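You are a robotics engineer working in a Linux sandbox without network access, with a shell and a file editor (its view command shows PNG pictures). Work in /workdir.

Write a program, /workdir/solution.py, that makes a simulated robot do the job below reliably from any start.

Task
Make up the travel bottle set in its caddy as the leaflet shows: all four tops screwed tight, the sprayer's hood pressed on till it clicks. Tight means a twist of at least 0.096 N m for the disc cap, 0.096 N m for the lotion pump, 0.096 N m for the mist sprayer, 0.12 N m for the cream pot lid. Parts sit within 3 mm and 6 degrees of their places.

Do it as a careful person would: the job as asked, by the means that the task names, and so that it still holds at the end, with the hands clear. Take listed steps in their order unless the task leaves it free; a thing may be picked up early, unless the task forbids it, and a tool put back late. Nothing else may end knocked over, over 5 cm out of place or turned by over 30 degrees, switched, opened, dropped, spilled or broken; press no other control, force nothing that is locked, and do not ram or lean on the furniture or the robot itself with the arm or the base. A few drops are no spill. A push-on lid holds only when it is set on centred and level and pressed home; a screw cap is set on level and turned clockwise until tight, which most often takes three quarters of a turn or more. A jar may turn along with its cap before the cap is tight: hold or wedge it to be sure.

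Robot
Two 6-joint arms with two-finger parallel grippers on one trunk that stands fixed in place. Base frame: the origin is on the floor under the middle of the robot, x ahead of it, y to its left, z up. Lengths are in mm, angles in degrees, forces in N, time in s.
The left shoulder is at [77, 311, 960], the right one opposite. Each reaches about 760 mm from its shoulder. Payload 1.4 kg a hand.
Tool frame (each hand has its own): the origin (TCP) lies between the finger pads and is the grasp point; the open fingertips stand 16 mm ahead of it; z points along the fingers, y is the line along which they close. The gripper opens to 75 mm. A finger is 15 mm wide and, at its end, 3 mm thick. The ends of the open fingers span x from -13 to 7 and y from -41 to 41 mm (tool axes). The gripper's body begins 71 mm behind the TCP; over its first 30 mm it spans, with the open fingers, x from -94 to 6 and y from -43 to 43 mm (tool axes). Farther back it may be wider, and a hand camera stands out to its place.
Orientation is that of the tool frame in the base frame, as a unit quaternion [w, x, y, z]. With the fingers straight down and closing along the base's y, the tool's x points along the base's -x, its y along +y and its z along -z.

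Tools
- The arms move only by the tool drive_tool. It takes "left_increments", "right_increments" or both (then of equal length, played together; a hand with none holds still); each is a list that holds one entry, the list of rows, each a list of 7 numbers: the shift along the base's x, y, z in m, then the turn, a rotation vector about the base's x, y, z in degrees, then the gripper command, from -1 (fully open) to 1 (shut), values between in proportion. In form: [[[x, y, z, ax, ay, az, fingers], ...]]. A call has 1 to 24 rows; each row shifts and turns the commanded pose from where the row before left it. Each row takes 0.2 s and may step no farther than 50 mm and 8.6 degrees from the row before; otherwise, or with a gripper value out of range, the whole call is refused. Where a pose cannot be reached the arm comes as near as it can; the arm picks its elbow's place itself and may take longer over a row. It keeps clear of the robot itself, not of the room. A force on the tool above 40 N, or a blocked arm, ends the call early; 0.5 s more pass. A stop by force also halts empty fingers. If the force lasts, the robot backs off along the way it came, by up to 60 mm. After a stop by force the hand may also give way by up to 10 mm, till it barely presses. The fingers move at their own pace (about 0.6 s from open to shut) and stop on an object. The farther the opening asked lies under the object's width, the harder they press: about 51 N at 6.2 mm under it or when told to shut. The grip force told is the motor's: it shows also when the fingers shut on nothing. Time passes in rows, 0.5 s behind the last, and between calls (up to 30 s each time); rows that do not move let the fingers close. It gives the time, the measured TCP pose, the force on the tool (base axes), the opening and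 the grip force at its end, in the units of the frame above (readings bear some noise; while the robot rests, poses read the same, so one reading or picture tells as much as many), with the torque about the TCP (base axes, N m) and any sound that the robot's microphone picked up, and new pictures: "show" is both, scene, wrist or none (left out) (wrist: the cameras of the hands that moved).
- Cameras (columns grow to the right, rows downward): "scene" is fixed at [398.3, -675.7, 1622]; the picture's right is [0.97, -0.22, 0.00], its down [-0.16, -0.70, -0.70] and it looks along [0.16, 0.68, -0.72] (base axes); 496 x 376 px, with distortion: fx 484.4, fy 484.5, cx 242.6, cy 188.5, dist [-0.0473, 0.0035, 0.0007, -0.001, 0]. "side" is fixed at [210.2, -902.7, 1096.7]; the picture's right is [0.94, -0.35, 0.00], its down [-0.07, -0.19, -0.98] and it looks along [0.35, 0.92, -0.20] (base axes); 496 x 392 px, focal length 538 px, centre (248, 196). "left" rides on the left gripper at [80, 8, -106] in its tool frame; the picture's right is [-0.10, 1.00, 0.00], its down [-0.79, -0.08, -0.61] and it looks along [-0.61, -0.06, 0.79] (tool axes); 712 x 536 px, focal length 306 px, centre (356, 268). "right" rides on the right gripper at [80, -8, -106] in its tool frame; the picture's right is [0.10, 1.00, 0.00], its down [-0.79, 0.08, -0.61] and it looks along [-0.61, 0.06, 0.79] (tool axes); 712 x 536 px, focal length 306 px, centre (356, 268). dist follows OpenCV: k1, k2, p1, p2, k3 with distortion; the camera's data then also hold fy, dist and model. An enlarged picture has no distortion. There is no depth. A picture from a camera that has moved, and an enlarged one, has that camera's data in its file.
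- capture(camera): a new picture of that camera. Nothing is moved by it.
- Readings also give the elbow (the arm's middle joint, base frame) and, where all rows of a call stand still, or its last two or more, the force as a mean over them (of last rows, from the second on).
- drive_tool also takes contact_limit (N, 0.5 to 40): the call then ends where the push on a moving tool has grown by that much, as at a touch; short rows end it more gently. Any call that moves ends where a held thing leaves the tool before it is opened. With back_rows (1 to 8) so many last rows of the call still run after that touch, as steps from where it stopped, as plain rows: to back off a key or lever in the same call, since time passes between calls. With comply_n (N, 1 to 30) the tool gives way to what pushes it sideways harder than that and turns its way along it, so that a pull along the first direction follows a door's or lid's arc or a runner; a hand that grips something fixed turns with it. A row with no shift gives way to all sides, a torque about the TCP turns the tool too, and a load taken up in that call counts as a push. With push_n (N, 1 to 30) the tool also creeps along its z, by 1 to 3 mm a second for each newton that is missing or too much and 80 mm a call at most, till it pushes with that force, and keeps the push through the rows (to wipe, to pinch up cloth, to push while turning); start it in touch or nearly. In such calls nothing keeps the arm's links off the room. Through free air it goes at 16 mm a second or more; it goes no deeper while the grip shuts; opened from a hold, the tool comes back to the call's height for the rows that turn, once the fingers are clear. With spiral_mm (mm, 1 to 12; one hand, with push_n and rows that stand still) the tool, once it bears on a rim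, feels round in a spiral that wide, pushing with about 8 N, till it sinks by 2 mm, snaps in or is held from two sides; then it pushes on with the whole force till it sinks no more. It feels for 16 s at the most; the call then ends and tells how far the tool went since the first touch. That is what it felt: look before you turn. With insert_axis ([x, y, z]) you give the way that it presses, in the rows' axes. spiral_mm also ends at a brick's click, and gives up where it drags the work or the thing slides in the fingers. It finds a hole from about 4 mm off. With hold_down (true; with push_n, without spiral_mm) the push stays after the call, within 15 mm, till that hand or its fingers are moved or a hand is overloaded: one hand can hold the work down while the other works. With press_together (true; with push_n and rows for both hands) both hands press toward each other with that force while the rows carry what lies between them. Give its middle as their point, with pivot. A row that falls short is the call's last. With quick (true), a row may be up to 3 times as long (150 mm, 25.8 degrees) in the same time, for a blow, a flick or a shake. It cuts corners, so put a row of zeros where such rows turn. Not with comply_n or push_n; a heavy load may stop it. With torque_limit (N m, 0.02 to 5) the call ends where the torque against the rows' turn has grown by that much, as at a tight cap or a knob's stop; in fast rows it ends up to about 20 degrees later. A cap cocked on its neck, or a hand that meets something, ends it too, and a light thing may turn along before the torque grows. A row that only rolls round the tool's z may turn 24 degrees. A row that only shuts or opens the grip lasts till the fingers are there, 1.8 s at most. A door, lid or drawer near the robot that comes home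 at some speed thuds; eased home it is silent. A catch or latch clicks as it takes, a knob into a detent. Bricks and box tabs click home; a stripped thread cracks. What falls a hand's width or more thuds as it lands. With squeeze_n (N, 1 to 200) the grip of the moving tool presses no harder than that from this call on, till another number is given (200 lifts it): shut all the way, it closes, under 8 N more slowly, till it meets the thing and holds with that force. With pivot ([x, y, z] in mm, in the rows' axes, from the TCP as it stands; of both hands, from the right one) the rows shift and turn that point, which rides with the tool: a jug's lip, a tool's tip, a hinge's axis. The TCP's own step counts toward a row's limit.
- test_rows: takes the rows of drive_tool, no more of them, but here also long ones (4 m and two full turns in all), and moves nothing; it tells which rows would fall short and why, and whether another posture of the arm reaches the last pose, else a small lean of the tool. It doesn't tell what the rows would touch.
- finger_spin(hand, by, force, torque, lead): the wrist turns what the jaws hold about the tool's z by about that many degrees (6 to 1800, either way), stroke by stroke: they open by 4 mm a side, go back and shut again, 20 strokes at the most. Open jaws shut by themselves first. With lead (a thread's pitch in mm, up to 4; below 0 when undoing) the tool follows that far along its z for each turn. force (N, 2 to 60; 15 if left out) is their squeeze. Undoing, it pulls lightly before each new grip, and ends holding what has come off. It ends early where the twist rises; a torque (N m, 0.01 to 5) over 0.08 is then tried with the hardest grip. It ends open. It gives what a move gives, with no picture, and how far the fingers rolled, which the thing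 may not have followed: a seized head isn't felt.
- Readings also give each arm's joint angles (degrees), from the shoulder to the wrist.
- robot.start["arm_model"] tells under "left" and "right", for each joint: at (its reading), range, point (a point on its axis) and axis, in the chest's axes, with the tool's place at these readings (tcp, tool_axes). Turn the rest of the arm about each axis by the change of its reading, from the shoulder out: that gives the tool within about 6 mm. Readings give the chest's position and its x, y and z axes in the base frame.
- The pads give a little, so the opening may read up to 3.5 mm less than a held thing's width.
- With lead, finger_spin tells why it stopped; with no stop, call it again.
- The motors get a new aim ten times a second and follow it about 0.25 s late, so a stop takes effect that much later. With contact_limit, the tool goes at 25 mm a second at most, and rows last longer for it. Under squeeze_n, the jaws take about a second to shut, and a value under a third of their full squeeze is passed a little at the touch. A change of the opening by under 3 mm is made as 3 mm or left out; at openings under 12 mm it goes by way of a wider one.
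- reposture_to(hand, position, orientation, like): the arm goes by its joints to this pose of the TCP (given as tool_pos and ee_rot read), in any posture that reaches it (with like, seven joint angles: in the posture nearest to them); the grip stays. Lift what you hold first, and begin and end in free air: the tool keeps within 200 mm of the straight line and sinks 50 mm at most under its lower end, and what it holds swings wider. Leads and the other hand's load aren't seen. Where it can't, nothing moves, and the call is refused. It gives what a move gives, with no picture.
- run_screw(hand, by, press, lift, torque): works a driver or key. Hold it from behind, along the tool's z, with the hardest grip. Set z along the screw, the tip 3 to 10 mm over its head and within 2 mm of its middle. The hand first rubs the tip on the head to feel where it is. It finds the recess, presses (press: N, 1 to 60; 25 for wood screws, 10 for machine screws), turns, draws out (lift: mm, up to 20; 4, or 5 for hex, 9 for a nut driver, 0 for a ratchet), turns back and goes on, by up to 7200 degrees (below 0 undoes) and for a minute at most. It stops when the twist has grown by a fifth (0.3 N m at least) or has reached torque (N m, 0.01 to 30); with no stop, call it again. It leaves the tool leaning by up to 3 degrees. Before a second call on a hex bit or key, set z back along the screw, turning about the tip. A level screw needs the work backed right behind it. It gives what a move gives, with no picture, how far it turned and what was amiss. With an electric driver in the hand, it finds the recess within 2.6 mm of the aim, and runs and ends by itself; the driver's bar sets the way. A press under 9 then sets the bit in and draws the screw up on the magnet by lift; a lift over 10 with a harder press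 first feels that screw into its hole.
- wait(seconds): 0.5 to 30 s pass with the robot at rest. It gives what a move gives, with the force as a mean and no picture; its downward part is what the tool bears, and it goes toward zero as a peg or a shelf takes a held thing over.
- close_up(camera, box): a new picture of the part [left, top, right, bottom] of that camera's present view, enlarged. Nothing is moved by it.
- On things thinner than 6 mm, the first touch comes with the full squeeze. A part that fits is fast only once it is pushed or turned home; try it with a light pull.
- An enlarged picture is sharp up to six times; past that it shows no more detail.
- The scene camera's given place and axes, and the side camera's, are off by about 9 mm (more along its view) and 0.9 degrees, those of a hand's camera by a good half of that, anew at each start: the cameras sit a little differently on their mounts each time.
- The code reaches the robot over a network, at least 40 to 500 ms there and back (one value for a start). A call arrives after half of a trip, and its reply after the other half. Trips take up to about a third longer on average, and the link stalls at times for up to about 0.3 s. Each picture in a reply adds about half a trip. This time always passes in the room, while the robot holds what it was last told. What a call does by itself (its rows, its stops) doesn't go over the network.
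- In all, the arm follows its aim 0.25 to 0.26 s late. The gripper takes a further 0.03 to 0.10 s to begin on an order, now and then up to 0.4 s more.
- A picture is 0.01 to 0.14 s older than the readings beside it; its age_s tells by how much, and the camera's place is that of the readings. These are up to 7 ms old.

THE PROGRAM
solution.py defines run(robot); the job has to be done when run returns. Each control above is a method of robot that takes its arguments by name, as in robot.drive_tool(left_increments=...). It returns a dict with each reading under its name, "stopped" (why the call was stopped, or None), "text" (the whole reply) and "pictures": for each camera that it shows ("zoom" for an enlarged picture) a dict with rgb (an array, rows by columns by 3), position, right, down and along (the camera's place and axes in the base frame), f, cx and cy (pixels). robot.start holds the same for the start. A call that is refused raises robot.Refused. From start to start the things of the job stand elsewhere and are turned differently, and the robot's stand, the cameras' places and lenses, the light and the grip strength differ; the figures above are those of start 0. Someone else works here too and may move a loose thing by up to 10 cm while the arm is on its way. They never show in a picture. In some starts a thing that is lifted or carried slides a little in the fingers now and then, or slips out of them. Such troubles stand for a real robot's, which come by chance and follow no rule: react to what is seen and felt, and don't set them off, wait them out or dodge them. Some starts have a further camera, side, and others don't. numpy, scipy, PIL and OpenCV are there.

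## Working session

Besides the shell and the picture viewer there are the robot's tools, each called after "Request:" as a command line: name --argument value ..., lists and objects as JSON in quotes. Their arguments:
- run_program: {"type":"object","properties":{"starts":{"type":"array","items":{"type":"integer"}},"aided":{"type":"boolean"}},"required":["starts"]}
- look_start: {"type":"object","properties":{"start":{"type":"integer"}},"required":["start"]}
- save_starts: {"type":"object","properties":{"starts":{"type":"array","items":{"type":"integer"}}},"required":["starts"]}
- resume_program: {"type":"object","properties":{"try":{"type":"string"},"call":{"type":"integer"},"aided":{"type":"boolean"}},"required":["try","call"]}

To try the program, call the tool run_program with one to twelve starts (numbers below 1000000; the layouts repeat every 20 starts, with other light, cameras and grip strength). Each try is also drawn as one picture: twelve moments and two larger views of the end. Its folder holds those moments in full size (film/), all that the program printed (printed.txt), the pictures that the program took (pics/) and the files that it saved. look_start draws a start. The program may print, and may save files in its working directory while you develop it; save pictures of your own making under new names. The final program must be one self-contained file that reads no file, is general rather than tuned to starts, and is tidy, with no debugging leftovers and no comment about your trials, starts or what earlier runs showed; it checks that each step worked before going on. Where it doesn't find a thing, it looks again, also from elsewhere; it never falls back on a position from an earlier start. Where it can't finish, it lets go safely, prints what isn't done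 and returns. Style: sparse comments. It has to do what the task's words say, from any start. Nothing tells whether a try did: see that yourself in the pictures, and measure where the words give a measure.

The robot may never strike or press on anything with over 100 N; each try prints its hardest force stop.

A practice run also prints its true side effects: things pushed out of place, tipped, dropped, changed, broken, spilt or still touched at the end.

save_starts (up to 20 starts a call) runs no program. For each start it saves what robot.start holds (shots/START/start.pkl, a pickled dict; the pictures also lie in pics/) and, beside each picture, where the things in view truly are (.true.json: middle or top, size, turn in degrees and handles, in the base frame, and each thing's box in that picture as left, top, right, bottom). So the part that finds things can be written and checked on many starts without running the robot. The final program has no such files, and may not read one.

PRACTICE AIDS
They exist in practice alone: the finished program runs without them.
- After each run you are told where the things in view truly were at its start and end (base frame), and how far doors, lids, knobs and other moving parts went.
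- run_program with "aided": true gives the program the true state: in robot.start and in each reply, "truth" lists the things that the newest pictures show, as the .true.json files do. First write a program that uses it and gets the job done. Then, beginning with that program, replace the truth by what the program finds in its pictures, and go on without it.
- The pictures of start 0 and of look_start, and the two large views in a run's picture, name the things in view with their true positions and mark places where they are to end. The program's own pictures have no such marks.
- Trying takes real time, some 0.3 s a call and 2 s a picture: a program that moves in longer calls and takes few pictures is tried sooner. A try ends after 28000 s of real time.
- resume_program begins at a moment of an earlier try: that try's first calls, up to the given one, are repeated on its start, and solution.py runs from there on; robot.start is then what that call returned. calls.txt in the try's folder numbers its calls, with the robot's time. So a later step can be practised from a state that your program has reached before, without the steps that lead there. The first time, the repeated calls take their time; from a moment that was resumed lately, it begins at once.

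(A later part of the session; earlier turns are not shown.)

```bash
cd /workdir && cat src/a_geo.py src/b_models.py
```

```text
"""Makes up the travel bottle set: bottles and pot into the caddy, then the tops and the hood.

The hand cameras are fitted to the edges of the board and of the things on it. That places the
things, shows how a held thing sits in the fingers, and teaches each arm where it truly is.
Lengths are in mm and angles in degrees; poses are 4 x 4 matrices in the base frame.
"""
from functools import cache
from itertools import product, takewhile
from operator import itemgetter
from typing import NamedTuple

import cv2
import numpy as np
from scipy.linalg import block_diag
from scipy.spatial import ConvexHull
from scipy.spatial.transform import Rotation

UP = np.array([0.0, 0.0, 1.0])
first = itemgetter(0)


class Trouble(Exception):
    """A step that has not worked."""


# ---------------------------------------------------------------- poses

def rot(vector):
    return Rotation.from_rotvec(np.array(vector, float), degrees=True).as_matrix()


def rotvec(R):
    return Rotation.from_matrix(R).as_rotvec(degrees=True)


def pose(place=(0, 0, 0), R=None):
    T = np.eye(4)
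    T[:3, 3] = place
    if R is not None:
        T[:3, :3] = R
    return T


def upright(place, yaw=0.0):
    return pose(place, rot(UP * yaw))


def inv(T):
    return pose(-T[:3, :3].T @ T[:3, 3], T[:3, :3].T)


def apply(T, points):
    return np.asarray(points, float) @ T[:3, :3].T + T[:3, 3]


def nudged(T, d):
    """T shifted by d[:3] and turned about its own origin by d[3:]."""
    return pose(T[:3, 3] + d[:3], rot(d[3:]) @ T[:3, :3])


def gap(A, B):
    """The nudge that takes B to A."""
    return np.r_[A[:3, 3] - B[:3, 3], rotvec(A[:3, :3] @ B[:3, :3].T)]


def shifted(T, shift):
    return pose(T[:3, 3] + shift, T[:3, :3])


def turn_about(point, vector):
    R = rot(vector)
    return pose(point - R @ point, R)


def between(A, B, step=20.0, turn=5.0):
    """Even steps from A to B, without A."""
    d = gap(B, A)
    n = int(np.ceil(max(norm(d[:3]) / step, norm(d[3:]) / turn, 0.5)))
    return [nudged(A, d * (k + 1) / n) for k in range(n)]


def yaw_of(T):
    return np.degrees(np.arctan2(T[1, 0] - T[0, 1], T[0, 0] + T[1, 1]))


def heading_of(T):
    """Where a hand points, by the line along which it closes."""
    return np.degrees(np.arctan2(-T[0, 1], T[1, 1]))


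def lean_of(T):
    return np.degrees(np.arccos(np.clip(T[2, 2], -1, 1)))


def wrap(angle, period=360.0):
    return (angle + period / 2) % period - period / 2


def unit(v):
    return v / np.maximum(np.linalg.norm(v, axis=-1, keepdims=True), 1e-9)


def norm(v):
    return float(np.linalg.norm(v))


def grid(*axes):
    return np.stack(np.meshgrid(*axes, indexing='ij'), -1).reshape(-1, len(axes)).astype(float)


# ---------------------------------------------------------------- shapes

class Solid:
    """A convex lump with the name of its colour."""

    def __init__(self, corners, colour):
        self.corners = np.array(corners, float)
        hull = ConvexHull(self.corners)
        self.planes = hull.equations[np.unique(hull.equations.round(3), axis=0, return_index=True)[1]]
        self.faces, self.normals = self.corners[hull.simplices], hull.equations[:, :3]
        self.middle = self.corners.mean(0)
        self.radius = np.linalg.norm(self.corners - self.middle, axis=1).max()
        self.colour = colour

    def distance(self, points):
        return (points @ self.planes[:, :3].T + self.planes[:, 3]).max(-1)

    def skin(self, spacing):
        """Points spread over the surface, and their normals."""
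        a, b, c = self.faces.transpose(1, 0, 2)
        areas = np.cumsum(np.linalg.norm(np.cross(b - a, c - a), axis=1) / 2)
        k = np.arange(max(6, int(areas[-1] / spacing ** 2))) + 0.5
        face = np.searchsorted(areas, k / len(k) * areas[-1])
        s, t = np.sqrt(k * 0.7548777 % 1)[:, None], (k * 0.5698403 % 1)[:, None]
        return a[face] * (1 - s) + b[face] * s * (1 - t) + c[face] * s * t, self.normals[face]


class Shape:
    """Solids, and points on the edges that a camera can see of them.

    An edge point is: place, tangent, radius of its rounding (signed, for the side), the
    direction in which it faces, the least cosine with that direction, and a weight.
    """

    def __init__(self, step=2.5):
        self.step, self.solids, self.edges = step, [], np.zeros((0, 12))

    def points(self, P, T, radius=0.0, facing=(0, 0, 0), cosine=-1.0, weight=1.0):
        rows = np.zeros((len(P), 12))
        rows[:, :3], rows[:, 3:6], rows[:, 6] = P, unit(np.asarray(T, float)), radius
        rows[:, 7:10], rows[:, 10], rows[:, 11] = facing, cosine, weight
        self.edges = np.vstack([self.edges, rows])

    def line(self, a, b, step=None, **options):
        a, b = np.array(a, float), np.array(b, float)
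        n = max(2, int(norm(b - a) / (step or self.step)))
        self.points(a + np.outer((np.arange(n) + 0.5) / n, b - a), b - a, **options)

    def loop(self, corners, **options):
        for a, b in zip(corners, np.roll(corners, -1, axis=0)):
            self.line(a, b, **options)

    def circle(self, r, z):
        a = np.linspace(0, 2 * np.pi, max(16, int(4 * np.pi * r / self.step)), endpoint=False)
        out = np.c_[np.cos(a), np.sin(a), 0 * a]
        return r * out + z * UP, np.cross(UP, out), out

    def ring(self, r, z, **options):
        self.points(*self.circle(r, z)[:2], **options)

    def drum(self, r, z0, z1, colour, rounding=0.0, outline=True):
        """An upright cylinder; its upper rim may be rounded."""
        a = np.linspace(0, 2 * np.pi, 16, endpoint=False)
        levels = (r, z0), (r, z1 - rounding), (r - rounding, z1)
        self.solids.append(Solid([(q * np.cos(t), q * np.sin(t), z) for t in a for q, z in levels], colour))
        for side in (1, -1) if outline else ():
            self.line((0, 0, z0 + 0.5), (0, 0, z1 - max(rounding, 0.5)), step=self.step / 2, radius=side * r)
            if rounding:
                P, tangents, out = self.circle(r - rounding, z1 - rounding)
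                self.points(P, tangents, side * rounding, unit(out + UP), 0.7)

    def crease(self, r, z):
        """The near edge of a flat top."""
        P, tangents, out = self.circle(r, z)
        self.points(P, tangents, 0, unit(out + 0.3 * UP), 0.3, 0.5)

    def block(self, low, high, colour, rounding=0.0, outline=True):
        low, high = np.array(low, float), np.array(high, float)
        middle, half, axes = (low + high) / 2, (high - low) / 2 - rounding, np.eye(3)
        signs = grid((-1, 1), (-1, 1), (-1, 1))
        self.solids.append(Solid([middle + s * (half + rounding * e) for s in signs for e in axes], colour))
        for k in range(3) if outline else ():
            for i, j in grid((-1, 1), (-1, 1)):
                out = i * axes[k - 1] + j * axes[k - 2]
                a, b = middle + (out - axes[k]) * half, middle + (out + axes[k]) * half
                if rounding:
                    for side in (rounding, -rounding):
                        self.line(a, b, radius=side, facing=unit(out), cosine=0.7)
                else:
                    self.line(a, b)

    def label(self, middle, facing, half_width, half_height, colour):
        middle, facing = np.array(middle, float), np.array(facing, float)
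        side = np.cross(UP, facing) * half_width
        corners = np.array([middle + i * side + j * half_height * UP for i, j in ((-1, -1), (1, -1), (1, 1), (-1, 1))])
        self.loop(corners, facing=facing, cosine=0.25)
        self.solids.append(Solid(np.vstack([corners, corners - 0.1 * facing]), colour))

    def finish(self, spacing):
        """Spreads coloured spots over the outside."""
        skins = [s.skin(spacing) for s in self.solids]
        P, N = (np.vstack([skin[k] for skin in skins]) for k in (0, 1))
        colours = np.concatenate([[list(COLOURS).index(s.colour)] * len(skin[0]) for s, skin in zip(self.solids, skins)])
        outside = np.all([s.distance(P + 0.05 * N) > 0 for s in self.solids], axis=0)
        outside &= np.all([s.distance(P + 0.15 * N) > 0 for s in self.solids], axis=0)
        self.spots, self.normals, self.colours = P[outside], N[outside], colours[outside]
        self.corners = np.vstack([s.corners for s in self.solids])
        self.middle = (self.corners.min(0) + self.corners.max(0)) / 2
        return self


def hidden(eye, points, placed_solids, shrink=0.45):
    """Which of the points lie behind one of the solids, given as (pose, solid)."""
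    out = np.zeros(len(points), bool)
    rays = points - eye
    length2 = (rays ** 2).sum(1)
    for T, solid in placed_solids:
        to_middle = apply(T, solid.middle) - eye
        t = np.clip(rays @ to_middle / length2, 0, 1)
        miss2 = ((rays * t[:, None] - to_middle) ** 2).sum(1)
        near = np.flatnonzero((miss2 < (solid.radius - min(shrink, 0)) ** 2) & ~out)
        if len(near):
            normals = solid.planes[:, :3] @ T[:3, :3].T
            outside = normals @ (eye - T[:3, 3]) + solid.planes[:, 3] + shrink
            rate = rays[near] @ normals.T
            cross = -outside / np.where(np.abs(rate) < 1e-9, 1e-9, rate)
            enter = np.where(rate < 0, cross, 0).max(1)
            out[near] = np.maximum(enter, 0) < np.where(rate >= 0, cross, 1).min(1).clip(None, 1)
    return out


# ---------------------------------------------------------------- the things; each stands on its origin

# Against the board: log red/green, log blue/green, log brightness; spread of hue and of brightness.
COLOURS = {
    'grey': (0.0, 0.0, -0.05, 0.035, 0.18), 'table': (0.21, -0.35, 0.3, 0.05, 0.25),
    'wood': (0.32, -0.47, -0.3, 0.06, 0.4), 'green': (-0.42, -0.47, -0.2, 0.07, 0.4),
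    'orange': (0.5, -0.76, -0.1, 0.07, 0.4), 'blue': (-0.45, 0.31, -0.15, 0.06, 0.4),
    'pink': (0.42, 0.09, 0.0, 0.06, 0.4), 'sky': (-0.2, 0.14, 0.1, 0.04, 0.35),
    'white': (0.05, -0.1, 0.42, 0.04, 0.3), 'black': (0.0, -0.02, -1.15, 0.06, 0.3),
    'finger': (0.07, -0.13, -0.9, 0.07, 0.3),
}
WHITE = np.array([-0.04, -0.01, 4.5])  # the board's usual tones
BOARD = (150.0, 260.0, 8.0)
BLOCK_HEIGHT = 65.4
CADDY_FLOOR = 6.0
POCKETS = {'green': (96.0, 22.9, 33.8), 'orange': (32.0, 22.9, 33.8), 'blue': (-32.0, 22.9, 33.8),
           'pot': (-98.0, 26.9, 25.8)}
TUBE, TUBED = 60.0, ('pump', 'sprayer')


def square(x, y, half, z):
    return [(x + i * half, y + j * half, z) for i, j in ((-1, -1), (1, -1), (1, 1), (-1, 1))]


def board_shape():
    s = Shape(6.0)
    s.block((-BOARD[0], -BOARD[1], -BOARD[2]), (BOARD[0], BOARD[1], 0), 'grey', 3.85)
    return s.finish(25)


def block_shape():
    s = Shape(3.5)
    s.block((-19.9, -67.4, 0), (19.9, 67.4, BLOCK_HEIGHT), 'wood')
    return s.finish(10)


def caddy_shape():
    s = Shape(3.0)
    s.block((-40, -135, 0), (40, 135, CADDY_FLOOR), 'wood', 1.5)
    for name, (y, half, top) in POCKETS.items():
        s.loop(square(0, y, half, top))
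        s.loop(square(0, y, half - 3.2, top), weight=0.5)
        for low, high in zip(square(0, y, half, CADDY_FLOOR), square(0, y, half, top)):
            s.line(low, high)
        outer, inner = square(0, y, half, CADDY_FLOOR), square(0, y, half - 4, CADDY_FLOOR)
        for k in range(4):
            foot = np.array([outer[k - 1], outer[k], inner[k - 1], inner[k]])
            s.solids.append(Solid(np.vstack([foot, foot + (top - CADDY_FLOOR) * UP]), 'wood'))
        if name != 'pot':
            s.label((-half - 0.12, y, 19.2), (-1, 0, 0), 20, 6, name)
    return s.finish(9)


def flask_shape(colour, half, shoulder, neck, lip, bore, top, label):
    s = Shape()
    s.block((-half, -half, 0), (half, half, shoulder), colour, 4.3)
    s.drum(neck, shoulder + 1, top - 2, colour)
    s.drum(lip, shoulder, top, colour, outline=False)
    s.ring(lip, top, weight=0.5)
    s.ring(bore, top)
    for facing in np.array([(1, 0, 0), (-1, 0, 0), (0, 1, 0), (0, -1, 0)]):
        s.label(facing * (half + 0.12) + UP * label[0], facing, *label[1:], 'white')
    return s.finish(6)


def bottle_shape(colour):
    return flask_shape(colour, 17.1, 74.5, 8.9, 8.2, 6.4, 88.8, (51.8, 12.6, 9.2))


def pot_shape():
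    return flask_shape('pink', 21.05, 39.9, 17.2, 16.5, 15.0, 50.9, (28.7, 15.1, 7.6))


def cup_shape(colour, r, top, rounding):
    s = Shape()
    s.drum(r, 0, top, colour, rounding)
    s.ring(r, 0)
    return s


def lid_shape():
    s = cup_shape('white', 21.15, 16.4, 1.2)
    s.crease(20.1, 16.4)
    return s.finish(5)


def hood_shape():
    return cup_shape('sky', 13.0, 25.5, 2.0).finish(3.5)


def disc_shape():
    s = cup_shape('black', 12.8, 15, 0)
    s.drum(12.3, 15, 24, 'black', 2.5)
    s.drum(9.5, 24, 24.4, 'green', outline=False)
    s.crease(9.5, 24.4)
    return s.finish(3.5)


def collar_shape():
    s = cup_shape('white', 13.05, 16.6, 1.4)
    for side in (1.6, -1.6):
        s.line((0, 0, -TUBE + 2), (0, 0, -1), radius=side)
    return s


def pump_shape():
    s = collar_shape()
    s.drum(3.9, 16.6, 27.8, 'white')
    s.drum(8.47, 27.8, 36.2, 'orange', 1.4)
    s.ring(8.47, 27.8)
    s.block((-20, -3, 30), (-7, 3, 36), 'orange', 1.2)
    return s.finish(3.0)


def sprayer_shape():
    s = collar_shape()
    s.drum(9.5, 16.6, 24.3, 'white', 2.0)
    s.drum(5.87, 24.3, 36.2, 'blue', 1.2)
    s.ring(5.87, 24.3)
    return s.finish(3.0)


# ---------------------------------------------------------------- the hand, in the tool's frame

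@cache
def hand_solids(opening):
    """Fingers and body, as far as the hand's own camera sees them."""
    tip = [(x, y, 15.5) for x in (6.5, -7) for y in (-0.3, 2.2)]
    knee = [(x, y, -11) for x in (6.5, -31) for y in (0, 6.5)]
    root = [(x, y, z) for x, z in ((6.5, -54), (6.5, -63), (-72, -54), (-90, -63)) for y in (2.5, 25)]
    fingers = [Solid((np.array(part) + (0, opening / 2, 0)) * (1, side, 1), 'finger')
               for side in (1, -1) for part in (tip + knee, knee + root)]
    return fingers + [Solid(grid((-94, 7), (-47, 47), (-60, -100)), 'finger')]


@cache
def hand_points(opening, camera):
    """Points all over the hand, for keeping it clear of things."""
    fingers, body = hand_solids(opening)[:4], hand_solids(opening)[4]
    wrist = Solid(grid((-85, -5), (-40, 40), (-100, -200)), 'finger')
    eye = Solid(camera + grid((-12, 16), (-13, 13), (-16, 12)), 'finger')
    stalk = Solid(np.vstack([camera + grid((-8, 8), (-10, 10), (-25, -8)), grid((-5,), (-10, 10), (-150, -115))]), 'finger')
    spacings = zip(fingers + [body, wrist, eye, stalk], (4, 8, 4, 8, 12, 25, 8, 15))
    return np.vstack([part for solid, spacing in spacings for part in (solid.skin(spacing)[0], solid.corners)])


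def finger_shape(opening):
    s = Shape(2.0)
    lines = [((6, 2, 14), (6, 6.15, -9.4), 2), ((6.4, 7.4, -14.5), (6.4, 20.57, -46), 2),
             ((6, 0.3, 15.3), (6, 1.5, 15.3), 0.15), ((-10.05, -0.59, 13), (-49.1, 1.63, -30.75), 4)]
    for side in (1, -1):
        for a, b, step in lines if opening > 30 else lines[:3]:
            s.line(*(np.array([a, b]) + (0, opening * 0.5085, 0)) * (1, side, 1), step=step)
    return s
```

```bash
cd /workdir && cat src/d_arm.py
```

```text
# ---------------------------------------------------------------- the arms

UPPER_ARM, FOREARM, WRIST_LINK, WRIST_TO_TOOL = 264.0, 252.2, 73.9, np.array([44.6, 0.0, 166.1])
LOWEST = np.array([-140, -80, 30, -82, -80, -112])
HIGHEST = np.array([140, 110, 165, 82, 80, 112])
FRICTION = np.array([0.11, 0.47, 0.03, 0.14, 0.18, 0.13])  # degrees by which a joint trails
STIFFNESS = np.radians([80, 80, 80, 10, 10, 10])  # N m per degree


def hand_turn(heading, tilt):
    """Fingers down, then tilted forward and headed; they close level."""
    return rot(UP * heading) @ rot((0, -tilt, 0)) @ np.diag([-1.0, 1.0, -1.0])


def posture(shoulder, T):
    """Joint angles, joint axes and a point on each, for a pose of the tool."""
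    R = T[:3, :3]
    wrist = T[:3, 3] - R @ WRIST_TO_TOOL
    heading = np.arctan2(wrist[1] - shoulder[1], wrist[0] - shoulder[0])
    out = np.array([np.cos(heading), np.sin(heading), 0])
    side = np.array([-out[1], out[0], 0])
    link = unit(R[:, 2] - R[:, 2] @ side * side)
    knuckle, hinge = wrist - WRIST_LINK * link, shoulder + 20 * out
    r, z = (knuckle - hinge) @ out, (knuckle - hinge)[2]
    bend = np.arccos(np.clip((r * r + z * z - UPPER_ARM ** 2 - FOREARM ** 2) / (2 * UPPER_ARM * FOREARM), -1, 1))
    rise = np.arctan2(z, r) + np.arctan2(FOREARM * np.sin(bend), UPPER_ARM + FOREARM * np.cos(bend))
    elbow = hinge + UPPER_ARM * (np.cos(rise) * out + np.sin(rise) * UP)
    pitch, swing = np.arctan2(link @ out, -link[2]), np.cross(link, side)
    angles = np.degrees([heading, np.pi / 2 - rise, bend, np.pi / 2 + rise - bend - pitch,
                         np.arcsin(R[:, 2] @ side), np.arctan2(R[:, 1] @ swing, -R[:, 0] @ swing)])
    angles += (0, 0, 13.8, -13.8, 0, 0)
    return angles, np.array([UP, side, side, side, swing, R[:, 2]]), np.array([shoulder, hinge, elbow, knuckle, wrist, wrist])


def bent(T, axes, points, angles):
    for R, point in zip(rot(axes * angles[:, None])[::-1], points[::-1]):
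        T = pose(point - R @ point, R) @ T
    return T


def levers(place, axes, points):
    """Takes a force (N) and a torque (N m) at the place to the joints' torques."""
    return np.c_[np.cross(axes, place - points) / 1000, axes]


class Arm:
    """One arm with its camera. T is where the tool truly is, by a model of how the readings err.

    The model's terms: joint offsets, the base's pose, sag, backlash, the tool's pose, and a rest
    that fades as the arm moves on.
    """

    USUAL = np.r_[np.zeros(12), 0.03, 0.18, 0.31, 0.2, -0.13, -0.08, np.zeros(12)]
    SPREAD = np.r_[0.7, 1.2, 1.5, 3.5, 1.8, 3, 25, 25, 25, 0.6, 0.6, 1.5, 0.04, 0.1, 0.12, 0.4, 0.03, 0.04,
                   2, 1, 2.5, 0.3, 0.3, 0.3, 0.5, 0.5, 0.5, 0.1, 0.1, 0.1]

    def __init__(self, robot, name):
        self.robot, self.name, self.sign = robot, name, 1 if name == 'left' else -1
        self.shoulder = np.array(robot.start['chest position']) + (60, 300 * self.sign, 0)
        self.terms, self.terms_cov = self.USUAL.copy(), np.diag(self.SPREAD ** 2)
        self.play, self.reading, self.held, self.heard = np.zeros(6), None, None, ''
        self.white = WHITE
        self.note(robot.start)
        self.mount = self.given_mount = inv(self.reading) @ Picture(robot.start['pictures'][name]).given
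        self.grip, self.command = self.opening, self.reading
        self.lead, self.droop = np.zeros(6), np.zeros(6)

    @property
    def camera(self):
        return self.T @ self.mount

    def solids(self):
        return [(self.T, solid) for solid in hand_solids(round(self.opening))]

    def points(self, opening=None):
        return hand_points(round(self.opening if opening is None else opening), tuple(self.mount[:3, 3].round()))

    def model(self, reading, play):
        """The true pose for a reading, and its slope in the model's terms."""
        _, axes, points = posture(self.shoulder, reading)
        place, x = reading[:3, 3], self.terms
        weights = [((points[1] + points[2]) / 2, 1.0), ((points[2] + points[3]) / 2, 0.8),
                   ((points[3] + points[4]) / 2, 0.4), (0.55 * points[4] + 0.45 * place, 1.0)]
        load = np.array([sum(np.cross(at - points[j], -0.00981 * mass * UP) @ axes[j] for at, mass in weights[j - 1:])
                         for j in range(1, 5)])
        offsets = x[:6] + np.r_[0, load * x[12:16], 0] + (play[0] * x[16], 0, 0, 0, play[4] * x[17], 0)
        T = bent(reading @ pose(x[18:21], rot(x[21:24])), axes, points, offsets)
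        T = nudged(shifted(turn_about(self.shoulder, x[9:12]) @ T, x[6:9]), x[24:])
        J = np.vstack([np.radians(np.cross(axes, place - points)).T, axes.T])
        base = np.eye(6)
        base[:3, 3:] = np.radians(np.cross(np.eye(3), place - self.shoulder)).T
        return T, np.c_[J, base, J[:, 1:5] * load, (J * play)[:, [0, 4]], np.kron(np.eye(2), T[:3, :3]), np.eye(6)]

    def reading_for(self, T, play=None, rounds=3):
        reading = nudged(T, gap(self.reading, self.T))
        for _ in range(rounds):
            reading = nudged(reading, gap(T, self.model(reading, self.play if play is None else play)[0]))
        return reading

    def played(self, play, a, b):
        return np.clip(play + (posture(self.shoulder, b)[0] - posture(self.shoulder, a)[0]) / 0.15, -1, 1)

    def room(self, T):
        """Degrees to the nearest joint's limit at this pose; below 0 it is out of reach."""
        angles = posture(self.shoulder, self.reading_for(T, rounds=1))[0]
        return min((angles - LOWEST).min(), (HIGHEST - angles).min())

    def covariance(self):
        return self.slope @ self.terms_cov @ self.slope.T

    def loosen(self, keep, extra=0.0):
        self.terms[24:] *= keep
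        self.terms_cov[24:] *= keep
        self.terms_cov[:, 24:] *= keep
        self.terms_cov[24:, 24:] += np.diag(self.SPREAD[24:] ** 2 * (1 - keep ** 2 + extra ** 2))

    def learn(self, expected, covariance):
        """Takes T, as a picture has placed it, into the model."""
        seen, before = self.T, self.covariance()
        gain = self.terms_cov @ self.slope.T @ np.linalg.inv(before)
        for _ in range(3):
            self.terms += gain @ gap(seen, self.model(self.reading, self.play)[0])
        self.terms_cov -= gain @ (before - covariance) @ gain.T
        self.terms_cov = (self.terms_cov + self.terms_cov.T) / 2
        self.loosen(1.0, 0.3)
        self.T, self.slope = self.model(self.reading, self.play)

    def note(self, reply):
        w, x, y, z = reply[self.name + '_ee_rot']
        reading = pose(reply[self.name + '_tool_pos'], Rotation.from_quat([x, y, z, w]).as_matrix())
        if self.reading is not None:
            d = gap(reading, self.reading)
            self.play = self.played(self.play, self.reading, reading)
            self.loosen(np.exp(-(norm(d[:3]) + 3 * norm(d[3:])) / 120))
        self.reading, self.opening = reading, reply[self.name + '_opening']
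        self.twist, self.heard = reply[self.name + '_ft_torque'][2], str(reply.get('heard') or '')
        self.T, self.slope = self.model(reading, self.play)

    def picture(self):
        """A picture by the hand's camera, once the arm has come to rest."""
        for _ in range(4):
            picture = Picture(self.robot.capture(camera=self.name)['pictures'][self.name])
            d = gap(picture.given, self.reading @ self.given_mount)
            if norm(d[:3]) < 1.2 and norm(d[3:]) < 0.3:
                break
            self.note(self.robot.wait(seconds=0.5))
        return picture

    def lag(self):
        """How far each joint is held back from its command, beyond friction and droop."""
        lag = posture(self.shoulder, self.command)[0] - posture(self.shoulder, self.reading)[0]
        return lag - self.lead * FRICTION - self.droop

    def drive(self, commands, **options):
        fingers = float(np.clip(1 - self.grip / 37.5, -1, 1))
        stops = [self.command] + commands
        commands = [T for a, b in zip(stops, commands) for T in between(a, b, 45, 8)] + commands[-1:] * 2
        for k in range(0, len(commands), 24):
            part = commands[k:k + 24]
            rows = [[*map(float, gap(b, a) / (1000, 1000, 1000, 1, 1, 1)), fingers]
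                    for a, b in zip([self.command] + part, part)]
            reply = self.robot.drive_tool(**{self.name + '_increments': [rows]}, **options)
            self.note(reply)
            self.command = part[-1]
            if reply['stopped'] or 'out of reach' in reply['text']:
                self.command, self.lead = self.reading, np.zeros(6)
            if reply['stopped']:
                return reply['stopped']
        return None

    def follow(self, path, push=None):
        """Moves the tool through true poses, exerting a force and torque at each if given."""
        commands, reading, play = [], self.reading, self.play
        for k, T in enumerate(path):
            before = posture(self.shoulder, reading)[0]
            play = self.played(play, reading, self.reading_for(T, play, 1))
            reading = self.reading_for(T, play)
            angles, axes, points = posture(self.shoulder, reading)
            self.lead = np.clip(self.lead + (angles - before) / 0.08, -1, 1)
            offsets = self.lead * FRICTION + self.droop
            if push is not None:
                offsets = offsets + levers(reading[:3, 3], axes, points) @ push[k] / STIFFNESS
            commands.append(bent(reading, axes, points, offsets))
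        return self.drive(commands)

    def glide(self, path):
        """Moves through free air, which shows how the arm droops."""
        stopped = self.follow(path)
        if stopped:
            raise Trouble(f'the {self.name} arm was stopped: {stopped}')
        if np.abs(self.lag()).max() < 1.5:
            self.droop = self.droop + 0.5 * self.lag()

    def settle(self, T, shift=0.8, turn=0.6, tries=6):
        for _ in range(tries):
            d = gap(T, self.T)
            if norm(d[:3] * (1, 1, 0.6)) < shift and norm(d[3:]) < turn:
                break
            self.glide(between(self.T, T, 10, 3))

    def fingers(self, opening, squeeze=None):
        self.grip = opening
        self.drive([self.command] * (4 if squeeze else 1), **({'squeeze_n': squeeze} if squeeze else {}))

    def relax(self):
        """Takes the load off what the hand touches."""
        self.follow([self.T])
```

```bash
cd /workdir && cat src/c_vision.py
```

```text
# ---------------------------------------------------------------- pictures

class Picture:
    """A pinhole picture. Its camera's pose is kept apart, since that is what gets fitted."""

    def __init__(self, data):
        self.rgb, self.f, self.centre = data['rgb'], data['f'], np.array([data['cx'], data['cy']])
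        if data.get('dist') is not None and np.any(data['dist']):
            K = np.array([[data['f'], 0, data['cx']], [0, data.get('fy', data['f']), data['cy']], [0, 0, 1]])
            square_pixels = K.copy()
            square_pixels[1, 1] = self.f
            self.rgb = cv2.undistort(self.rgb, K, np.array(data['dist'], float), None, square_pixels)
        U, _, V = np.linalg.svd(np.c_[data['right'], data['down'], data['along']])
        self.given = pose(data['position'], U @ V)
        self.size = np.array(self.rgb.shape[1::-1])
        self.smooth = cv2.GaussianBlur(self.rgb.astype('f4'), (0, 0), 0.7)
        logs = np.log(cv2.GaussianBlur(self.smooth, (0, 0), 0.8) + 4)
        self.tones = np.dstack([logs[..., 0] - logs[..., 1], logs[..., 2] - logs[..., 1], logs.mean(2)])
        self.white, self.likeness = None, None

    def project(self, camera, points):
        local = (points - camera[:3, 3]) @ camera[:3, :3]
        depth = np.maximum(local[..., 2:], 1.0)
        return self.centre + self.f * local[..., :2] / depth, local[..., 2]

    def inside(self, pixels, margin=0):
        return ((pixels > margin) & (pixels < self.size - 1 - margin)).all(-1)

    def index(self, pixels):
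        whole = np.clip(pixels, 0, self.size - 1).astype(int)
        return whole[..., 1], whole[..., 0]

    def colours(self):
        """The log likelihood of each colour at each pixel."""
        if self.likeness is None:
            red, blue, bright = cv2.split(self.tones - self.white.astype('f4'))
            layers = []
            for r, b, level, hue_spread, spread in COLOURS.values():
                strength = np.clip((red * r + blue * b) / (r * r + b * b + 1e-6), 0.8, 1.35)
                d2 = ((red - strength * r) ** 2 + (blue - strength * b) ** 2) / hue_spread ** 2
                d2 += ((bright - level) / spread) ** 2
                layers.append(-2.5 * np.log1p(d2 / 4) - 0.5 * np.log(hue_spread * spread / 0.01))
            self.likeness = np.array(layers, 'f4')
        return self.likeness

    def edge_strength(self):
        """The picture's structure tensor, with strong and faint edges brought near each other."""
        gx, gy = (cv2.Sobel(self.smooth, -1, *order, scale=0.125) for order in ((1, 0), (0, 1)))
        tensor = np.dstack([(gx * gx).sum(2), (gx * gy).sum(2), (gy * gy).sum(2)])
        return cv2.GaussianBlur(tensor / (tensor[..., :1] + tensor[..., 2:] + 60), (0, 0), 1.0)

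    def nearest_edges(self, camera, points, tangents, reach):
        """For each point: the likeliest edge across it, the direction across, and how far to trust it."""
        pixels = self.project(camera, points)[0]
        along = unit(self.project(camera, points + 0.1 * tangents)[0] - pixels)
        across = np.c_[-along[:, 1], along[:, 0]]
        s = np.arange(-reach - 1.5, reach + 1.51, 0.5)
        profile = 0
        for shift in (-1.5, 0, 1.5):
            q = (pixels[:, None] + s[None, :, None] * across[:, None] + shift * along[:, None] - 0.5).astype('f4')
            profile = profile + cv2.remap(self.smooth, q[..., 0], q[..., 1], cv2.INTER_LINEAR,
                                          borderMode=cv2.BORDER_REPLICATE) / 3
        slope, s = np.linalg.norm(profile[:, 2:] - profile[:, :-2], axis=2), s[1:-1]
        middle = slope[:, 1:-1]
        peaks = (middle > slope[:, :-2]) & (middle >= slope[:, 2:]) & (middle > 3)
        merit = np.where(peaks, middle / (middle + 15) * np.exp(-(s[1:-1] / reach) ** 2), 0)
        rows, best = np.arange(len(points)), merit.argmax(1) + 1
        a, b, c = (slope[rows, best + k] for k in (-1, 0, 1))
        found = merit.max(1) > 0
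        offset = np.where(found, s[best] + 0.25 * (a - c) / np.minimum(a - 2 * b + c, -1e-6), 0)
        return pixels + offset[:, None] * across, across, np.where(found, b / (b + 10), 0)


def outline(eye, shape, T):
    """The shape's edge points as seen from the eye: places, tangents and weights."""
    E, R = shape.edges, T[:3, :3]
    P, tangents, facing, radius = apply(T, E[:, :3]), E[:, 3:6] @ R.T, E[:, 7:10] @ R.T, E[:, 6]
    view = eye - P
    square_on = view - (view * tangents).sum(1)[:, None] * tangents
    k = np.minimum(np.abs(radius) / np.maximum(np.linalg.norm(square_on, axis=1), 1e-6), 1)[:, None]
    out = np.sign(radius)[:, None] * unit(np.cross(tangents, square_on)) * np.sqrt(1 - k ** 2) + unit(square_on) * k
    seen = np.where(radius != 0, (out * facing).sum(1), (unit(view) * facing).sum(1)) >= E[:, 10]
    return (P + np.abs(radius)[:, None] * out)[seen], tangents[seen], E[seen, 11]


def seek(score, spread, rounds=9, tries=400, seed=0):
    """The nudge with the best score, by a shrinking cloud of random ones, and that score."""
    rng, spread = np.random.default_rng(seed), np.array(spread, float)
    mean, root, best = np.zeros(len(spread)), np.diag(spread), np.zeros(len(spread))
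    for _ in range(rounds):
        cloud = np.vstack([best, mean, mean + rng.standard_normal((tries, len(root))) @ root])
        scores = score(cloud)
        elite = cloud[np.argsort(-scores)[:tries // 12]]
        best, mean = elite[0], elite.mean(0)
        root = np.vstack([(elite - mean) * 1.15 / np.sqrt(len(elite)), np.diag(spread) * 0.01])
    return best, scores.max()


def scatter(points, origin, nudges):
    """The points under each of the nudges about the origin."""
    return (points - origin) @ rot(nudges[:, 3:]).transpose(0, 2, 1) + (origin + nudges[:, :3])[:, None]


# ---------------------------------------------------------------- the scene

# How far a thing may shift and turn, in the axes of what it rides on.
FIXED = (0.01,) * 6
STANDING = (2, 2, 0.02, 0.02, 0.02, 3)
SEATED = (0.6, 0.6, 0.1, 0.1, 0.1, 2)
THREADED = (0.2, 0.2, 1, 0.1, 0.1, 5)
PERCHED = (0.4, 0.4, 1.5, 1, 1, 1)
GRIPPED = (0.4, 0.15, 0.4, 0.2, 0.5, 0.2)
SLIPPED = (5, 0.4, 5, 1, 12, 1)


class Thing:
    """A rigid thing. It rides on its parent, a thing or an arm, give or take its slack.

    Its depth is how far it is sunk into its parent. The last picture showed as many of its edge
    points as its support says, and its match is the share of them that lay on an edge.
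    """

    def __init__(self, name, shape, period=0):
        self.name, self.shape, self.period = name, shape, period
        self.local, self.parent, self.slack, self.rest = None, None, STANDING, None
        self.match, self.support, self.depth = 0.0, 0, 0.0

    @property
    def T(self):
        return self.parent.T @ self.local if self.parent else self.local

    @property
    def place(self):
        return self.T[:3, 3]

    def put(self, T, parent=None, slack=STANDING, depth=0.0):
        self.parent, self.slack, self.rest, self.depth = parent, slack, None, depth
        self.move(T)

    def seat(self, parent, local, slack):
        """Puts it where it has to be on its parent; each fit begins from there."""
        self.parent, self.slack, self.rest, self.local = parent, slack, local, local

    def lose(self):
        self.local, self.parent, self.rest = None, None, None

    @property
    def known(self):
        return all(t.local is not None for t in self.line() if isinstance(t, Thing))

    def move(self, T):
        self.local = inv(self.parent.T) @ T if self.parent else T

    def freedom(self):
        """Its slack, as one nudge in each row."""
        return np.array(self.slack)[:, None] * np.kron(np.eye(2), self.parent.T[:3, :3].T if self.parent else np.eye(3))

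    def line(self):
        """This thing and all that it rides on."""
        if isinstance(self.parent, Thing):
            return [self] + self.parent.line()
        return [self, self.parent] if self.parent else [self]

    def solids(self):
        T = self.T
        return [(T, solid) for solid in self.shape.solids]


class Eye:
    """A camera that stands still."""

    def __init__(self, name, T, shift, turn):
        self.name, self.T, self.spread = name, T, np.diag(np.square([shift] * 3 + [turn] * 3, dtype=float))
        self.white, self.masks = WHITE, []

    @property
    def camera(self):
        return self.T

    def covariance(self):
        return self.spread

    def learn(self, expected, covariance):
        self.spread = covariance + np.diag(np.square([0.3] * 3 + [0.03] * 3))

    def solids(self):
        return self.masks


def rim(out, step=12):
    """Points round the board, so far outside its edge."""
    x, y = BOARD[0] + out, BOARD[1] + out
    along_x, along_y = np.arange(-BOARD[0] + 20, BOARD[0] - 19, step), np.arange(-BOARD[1] + 20, BOARD[1] - 19, step)
    z = (-BOARD[2] if out > 0 else 0,)
    return np.vstack([grid((-x, x), along_y, z), grid(along_x, (-y, y), z)])


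class View:
    """A picture by an eye (an arm or a still camera) of the things known so far."""

    def __init__(self, eye, picture, things):
        self.eye, self.picture, self.all = eye, picture, things
        self.tensor, self.picture.white = None, eye.white

    def freeze(self):
        """Keeps the view usable after its arm has moved on."""
        eye = Eye(self.eye.name, self.eye.camera, 1, 0.2)
        eye.white, eye.masks = self.eye.white, self.eye.solids() + (self.eye.held.solids() if self.eye.held else [])
        self.eye, self.all = eye, [t for t in self.all if not isinstance(t.parent, Arm)]
        return self

    @property
    def things(self):
        return [t for t in self.all if t.known]

    def edges(self, things):
        """The edge points of the things that nothing hides, and whose they are."""
        eye = self.eye.camera[:3, 3]
        parts = [outline(eye, t.shape, t.T) for t in things]
        P, tangents, weights = (np.concatenate([part[k] for part in parts]) for k in range(3))
        owner = np.repeat(np.arange(len(things)), [len(part[0]) for part in parts])
        pixels, depth = self.picture.project(self.eye.camera, P)
        keep = np.flatnonzero(self.picture.inside(pixels, 4) & (depth > 30))
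        keep = keep[~hidden(eye, P[keep], self.eye.solids(), -1.2)]
        keep = keep[~hidden(eye, P[keep], [s for t in self.things for s in t.solids()])]
        return P[keep], tangents[keep], weights[keep], owner[keep]

    def paint(self, without=()):
        """The colour (-1: unknown) and the depth that each pixel should have."""
        camera, picture = self.eye.camera, self.picture
        colour = np.full(picture.size[::-1], -1, 'i4')
        depth = np.full(picture.size[::-1], 1e4, 'f4')
        board = self.all[0]
        table = Solid(grid((-BOARD[0] - 35, BOARD[0] + 35), (-BOARD[1] - 35, BOARD[1] + 35), (-9, -8)), 'table')
        solids = [s for t in self.things[1:] if not any(w in t.line() for w in without) for s in t.solids()]
        solids += self.eye.solids()
        ranges = [1e4 if s.radius > 100 else norm(apply(T, s.middle) - camera[:3, 3]) for T, s in solids]
        order = [(1e4, (board.T, table)), (1e4, board.solids()[0])] + sorted(zip(ranges, solids), key=lambda r: -r[0])
        for far, (T, solid) in order:
            P = apply(T, solid.corners)
            if (picture.project(camera, P)[1] < 20).any():
                P = np.vstack([(P[:, None] * t + P[None] * (1 - t)).reshape(-1, 3) for t in np.linspace(0, 0.5, 10)])
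            pixels, z = picture.project(camera, P)
            if (z >= 20).sum() > 3:
                hull = cv2.convexHull(pixels[z >= 20].astype('i4'))
                cv2.fillConvexPoly(colour, hull, list(COLOURS).index(solid.colour))
                cv2.fillConvexPoly(depth, hull, 0.0 if solid.colour == 'finger' else far)
        return colour, depth

    def balance(self):
        """Takes the board's grey as the white point, where enough of it shows."""
        tones = self.picture.tones[self.paint()[0] == 0]
        tones = tones[np.abs(tones[:, :2] - self.eye.white[:2]).sum(1) < 0.3]
        if len(tones) > 1500:
            self.eye.white = np.median(tones, 0)
        self.picture.white, self.picture.likeness = self.eye.white, None

    def evidence(self, thing, most=400):
        """A function that rates poses (places, turns) of the thing by how well they explain the colours.

        It gives the sum over the spots in view, and the sum that a perfect match would give.
        """
        camera, picture, shape = self.eye.camera, self.picture, thing.shape
        colour, depth = self.paint([thing])
        likeness = picture.colours()
        ground = np.take_along_axis(likeness, np.maximum(colour, 0)[None], 0)[0]
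        ground = np.where(colour < 0, np.maximum(likeness.max(0) - 1.5, -4), np.maximum(ground, -4.5))
        ground = np.maximum(ground, likeness[list(COLOURS).index('grey')] - 1)
        gain = np.clip((likeness - ground) / 2.5, -1, 1)
        every = 1 + len(shape.spots) // most
        spots, normals, colours = shape.spots[::every], shape.normals[::every], shape.colours[::every]
        worth = np.where(colours == list(COLOURS).index('white'), 0.3, 1.0)

        def rate(places, turns):
            sums = []
            for k in range(0, len(places), 1500):
                R = turns[k:k + 1500].transpose(0, 2, 1)
                P = spots @ R + places[k:k + 1500, None]
                pixels, z = picture.project(camera, P)
                rays = camera[:3, 3] - P
                far = np.linalg.norm(rays, axis=2)
                v, u = picture.index(pixels)
                area = np.maximum((normals @ R * rays).sum(2) / far, 0) * worth
                area *= picture.inside(pixels) & (z > 30) & (far < depth[v, u] + 10)
                sums.append(np.c_[(area * gain[colours, v, u]).sum(1), area.sum(1)])
            return np.vstack(sums).T / (worth.sum() / 4)
        return rate

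    def share(self, thing):
        """How much of the thing is in view where it is taken to be, and how well that part matches in colour."""
        gain, most = self.evidence(thing)(thing.place[None], thing.T[None, :3, :3])[:, 0]
        return most, gain / max(most, 1e-3)

    def edge_merit(self, points, tangents, origin):
        """A function that rates nudges of the points by the edges under them."""
        camera, picture = self.eye.camera, self.picture
        if self.tensor is None:
            self.tensor = picture.edge_strength()
        along = unit(picture.project(camera, points + tangents)[0] - picture.project(camera, points)[0])
        a, b = -along[:, 1], along[:, 0]
        pattern = np.c_[a * a - b * b / 2, 3 * a * b, b * b - a * a / 2]

        def rate(nudges):
            v, u = picture.index(picture.project(camera, scatter(points, origin, nudges))[0])
            return (self.tensor[v, u] * pattern).sum(2).mean(1)
        return rate

    def aim(self, goes=1):
        """Moves the eye, within its doubt, to where colours and edges suit the scene best."""
        eye, picture, board = self.eye, self.picture, self.all[0]
        still = [t for t in self.things if eye not in t.line()]
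        P, colours = [apply(board.T, rim(out)) for out in (-20, -5, 5, 20)], [0, 0, 1, 1]
        colours = [np.full(len(points), colour) for points, colour in zip(P, colours)]
        P += [apply(t.T, t.shape.spots[::3]) for t in still[1:]]
        P, colours = np.vstack(P), np.concatenate(colours + [t.shape.colours[::3] for t in still[1:]])
        shown = ~hidden(eye.camera[:3, 3], P, [s for t in self.things[1:] for s in t.solids()])
        P, colours, likeness = P[shown], colours[shown], picture.colours()
        suits = np.clip((likeness - likeness.max(0)) / 2.5, -1, 0) + 0.5
        suits[1] -= 2 * np.clip(suits[0] - suits[1], 0, 1)  # things may hide the board, but no grey lies beside it
        suits[:, self.paint()[1] == 0] = 0
        points, tangents, _, _ = self.edges(still)
        every = 1 + len(points) // 400
        edges = self.edge_merit(points[::every], tangents[::every], eye.T[:3, 3]) if len(points) > 20 else None
        root = np.linalg.cholesky(eye.covariance()).T

        def score(draws):
            pixels, z = picture.project(eye.camera, scatter(P, eye.T[:3, 3], -draws @ root))
            colour = (suits[(colours, *picture.index(pixels))] * (picture.inside(pixels) & (z > 30))).mean(1)
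            return 2 * colour + (edges(-draws @ root) if edges else 0) - 0.003 * (draws ** 2).sum(1)
        d = -max((seek(score, [1.3] * 6, 14, 700, seed) for seed in range(goes)), key=lambda found: found[1])[0] @ root
        eye.T = inv(shifted(turn_about(eye.T[:3, 3], d[3:]), d[:3])) @ eye.T

    def snap(self, thing, reach=2.0):
        """Moves the thing, within so many times its slack, to where colours and edges suit it best."""
        T, root = thing.T, reach * thing.freedom()
        middle = apply(T, thing.shape.middle) if thing.slack[4] > 1 else T[:3, 3]
        P, tangents, _, _ = self.edges([t for t in self.things if thing in t.line()])
        if len(P) < 12:
            return
        every = 1 + len(P) // 300
        colours, edges = self.evidence(thing), self.edge_merit(P[::every], tangents[::every], middle)

        def score(draws):
            nudges = draws @ root
            gain = colours(scatter(T[None, :3, 3], middle, nudges)[:, 0], rot(nudges[:, 3:]) @ T[:3, :3])[0]
            return gain + edges(nudges) - 0.01 * (draws ** 2).sum(1)
        d = seek(score, np.ones(6))[0] @ root
        thing.move(shifted(turn_about(middle, d[3:]) @ T, d[:3]))

    def fit(self, expected, loose, reaches=(5, 3.5, 2.5, 2, 1.5)):
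        """Fits the eye, expected at the given pose, and all things to the edges; gives the eye's covariance.

        Things that were left alone keep closer to their last places than the loose ones.
        """
        things, eye, picture = self.things, self.eye, self.picture
        nodes = [eye] + things
        rides = np.array([[node in t.line() for node in nodes] for t in things], float)
        rides[:, 0] -= 1
        roots = [t.freedom() * (1 if t in loose or t.rest is not None else 0.25) for t in things]
        prior = block_diag(*map(np.linalg.inv, [eye.covariance()] + [root.T @ root for root in roots]))
        total = np.r_[gap(eye.T, expected), np.zeros(6 * len(things))]
        for thing in things:
            thing.support, thing.match = 0, 0.0
        for reach in reaches:
            P, tangents, weights, owner = self.edges(things)
            if not len(P):
                return eye.covariance()
            camera, origins = eye.camera, np.array([node.T[:3, 3] for node in nodes])
            pixels, depth = picture.project(camera, P)
            target, across, trust = picture.nearest_edges(camera, P, tangents, reach)
            depthwise = -(across * (pixels - picture.centre)).sum(1) / picture.f
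            slope = (np.c_[across, depthwise] * (picture.f / depth)[:, None]) @ camera[:3, :3].T
            lever = np.radians(np.cross(P[:, None] - origins, slope[:, None]))
            J = (np.concatenate([slope[:, None] + 0 * lever, lever], 2) * rides[owner][:, :, None]).reshape(len(P), -1)
            miss, step = ((pixels - target) * across).sum(1), np.zeros(len(prior))
            trust *= weights / (0.6 + (0.25 * picture.f / depth) ** 2) * (1.5 / reach) ** 2
            for _ in range(4):
                w = trust / (1 + ((miss + J @ step) * 3.5 / reach) ** 2)
                H = prior + J.T @ (J * w[:, None])
                step = -np.linalg.solve(H, J.T @ (w * miss) + prior @ total)
            total += step
            poses = [nudged(t.T, step[6 * k + 6:6 * k + 12]) for k, t in enumerate(things)]
            for thing, local in zip(things, [inv(t.parent.T) @ T if t.parent else T for t, T in zip(things, poses)]):
                thing.local = local
            eye.T = nudged(eye.T, step[:6])
        close = (np.abs(miss + J @ step) < 0.65 * reach) & (trust > 0)
        for k, thing in enumerate(things):
            thing.support = int((owner == k).sum())
            thing.match = close[owner == k].sum() / max(thing.support, 1)
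        return np.linalg.inv(H)[:6, :6]

    def match(self):
        """How well the last fit suited all that the eye does not carry."""
        still = [t for t in self.things if self.eye not in t.line()]
        return (sum(t.match * t.support for t in still) + 14) / (sum(t.support for t in still) + 20)

    def state(self):
        return self.eye.T, [(t.local, t.match, t.support) for t in self.all]

    def restore(self, state):
        self.eye.T = state[0]
        for thing, was in zip(self.all, state[1]):
            thing.local, thing.match, thing.support = was
```

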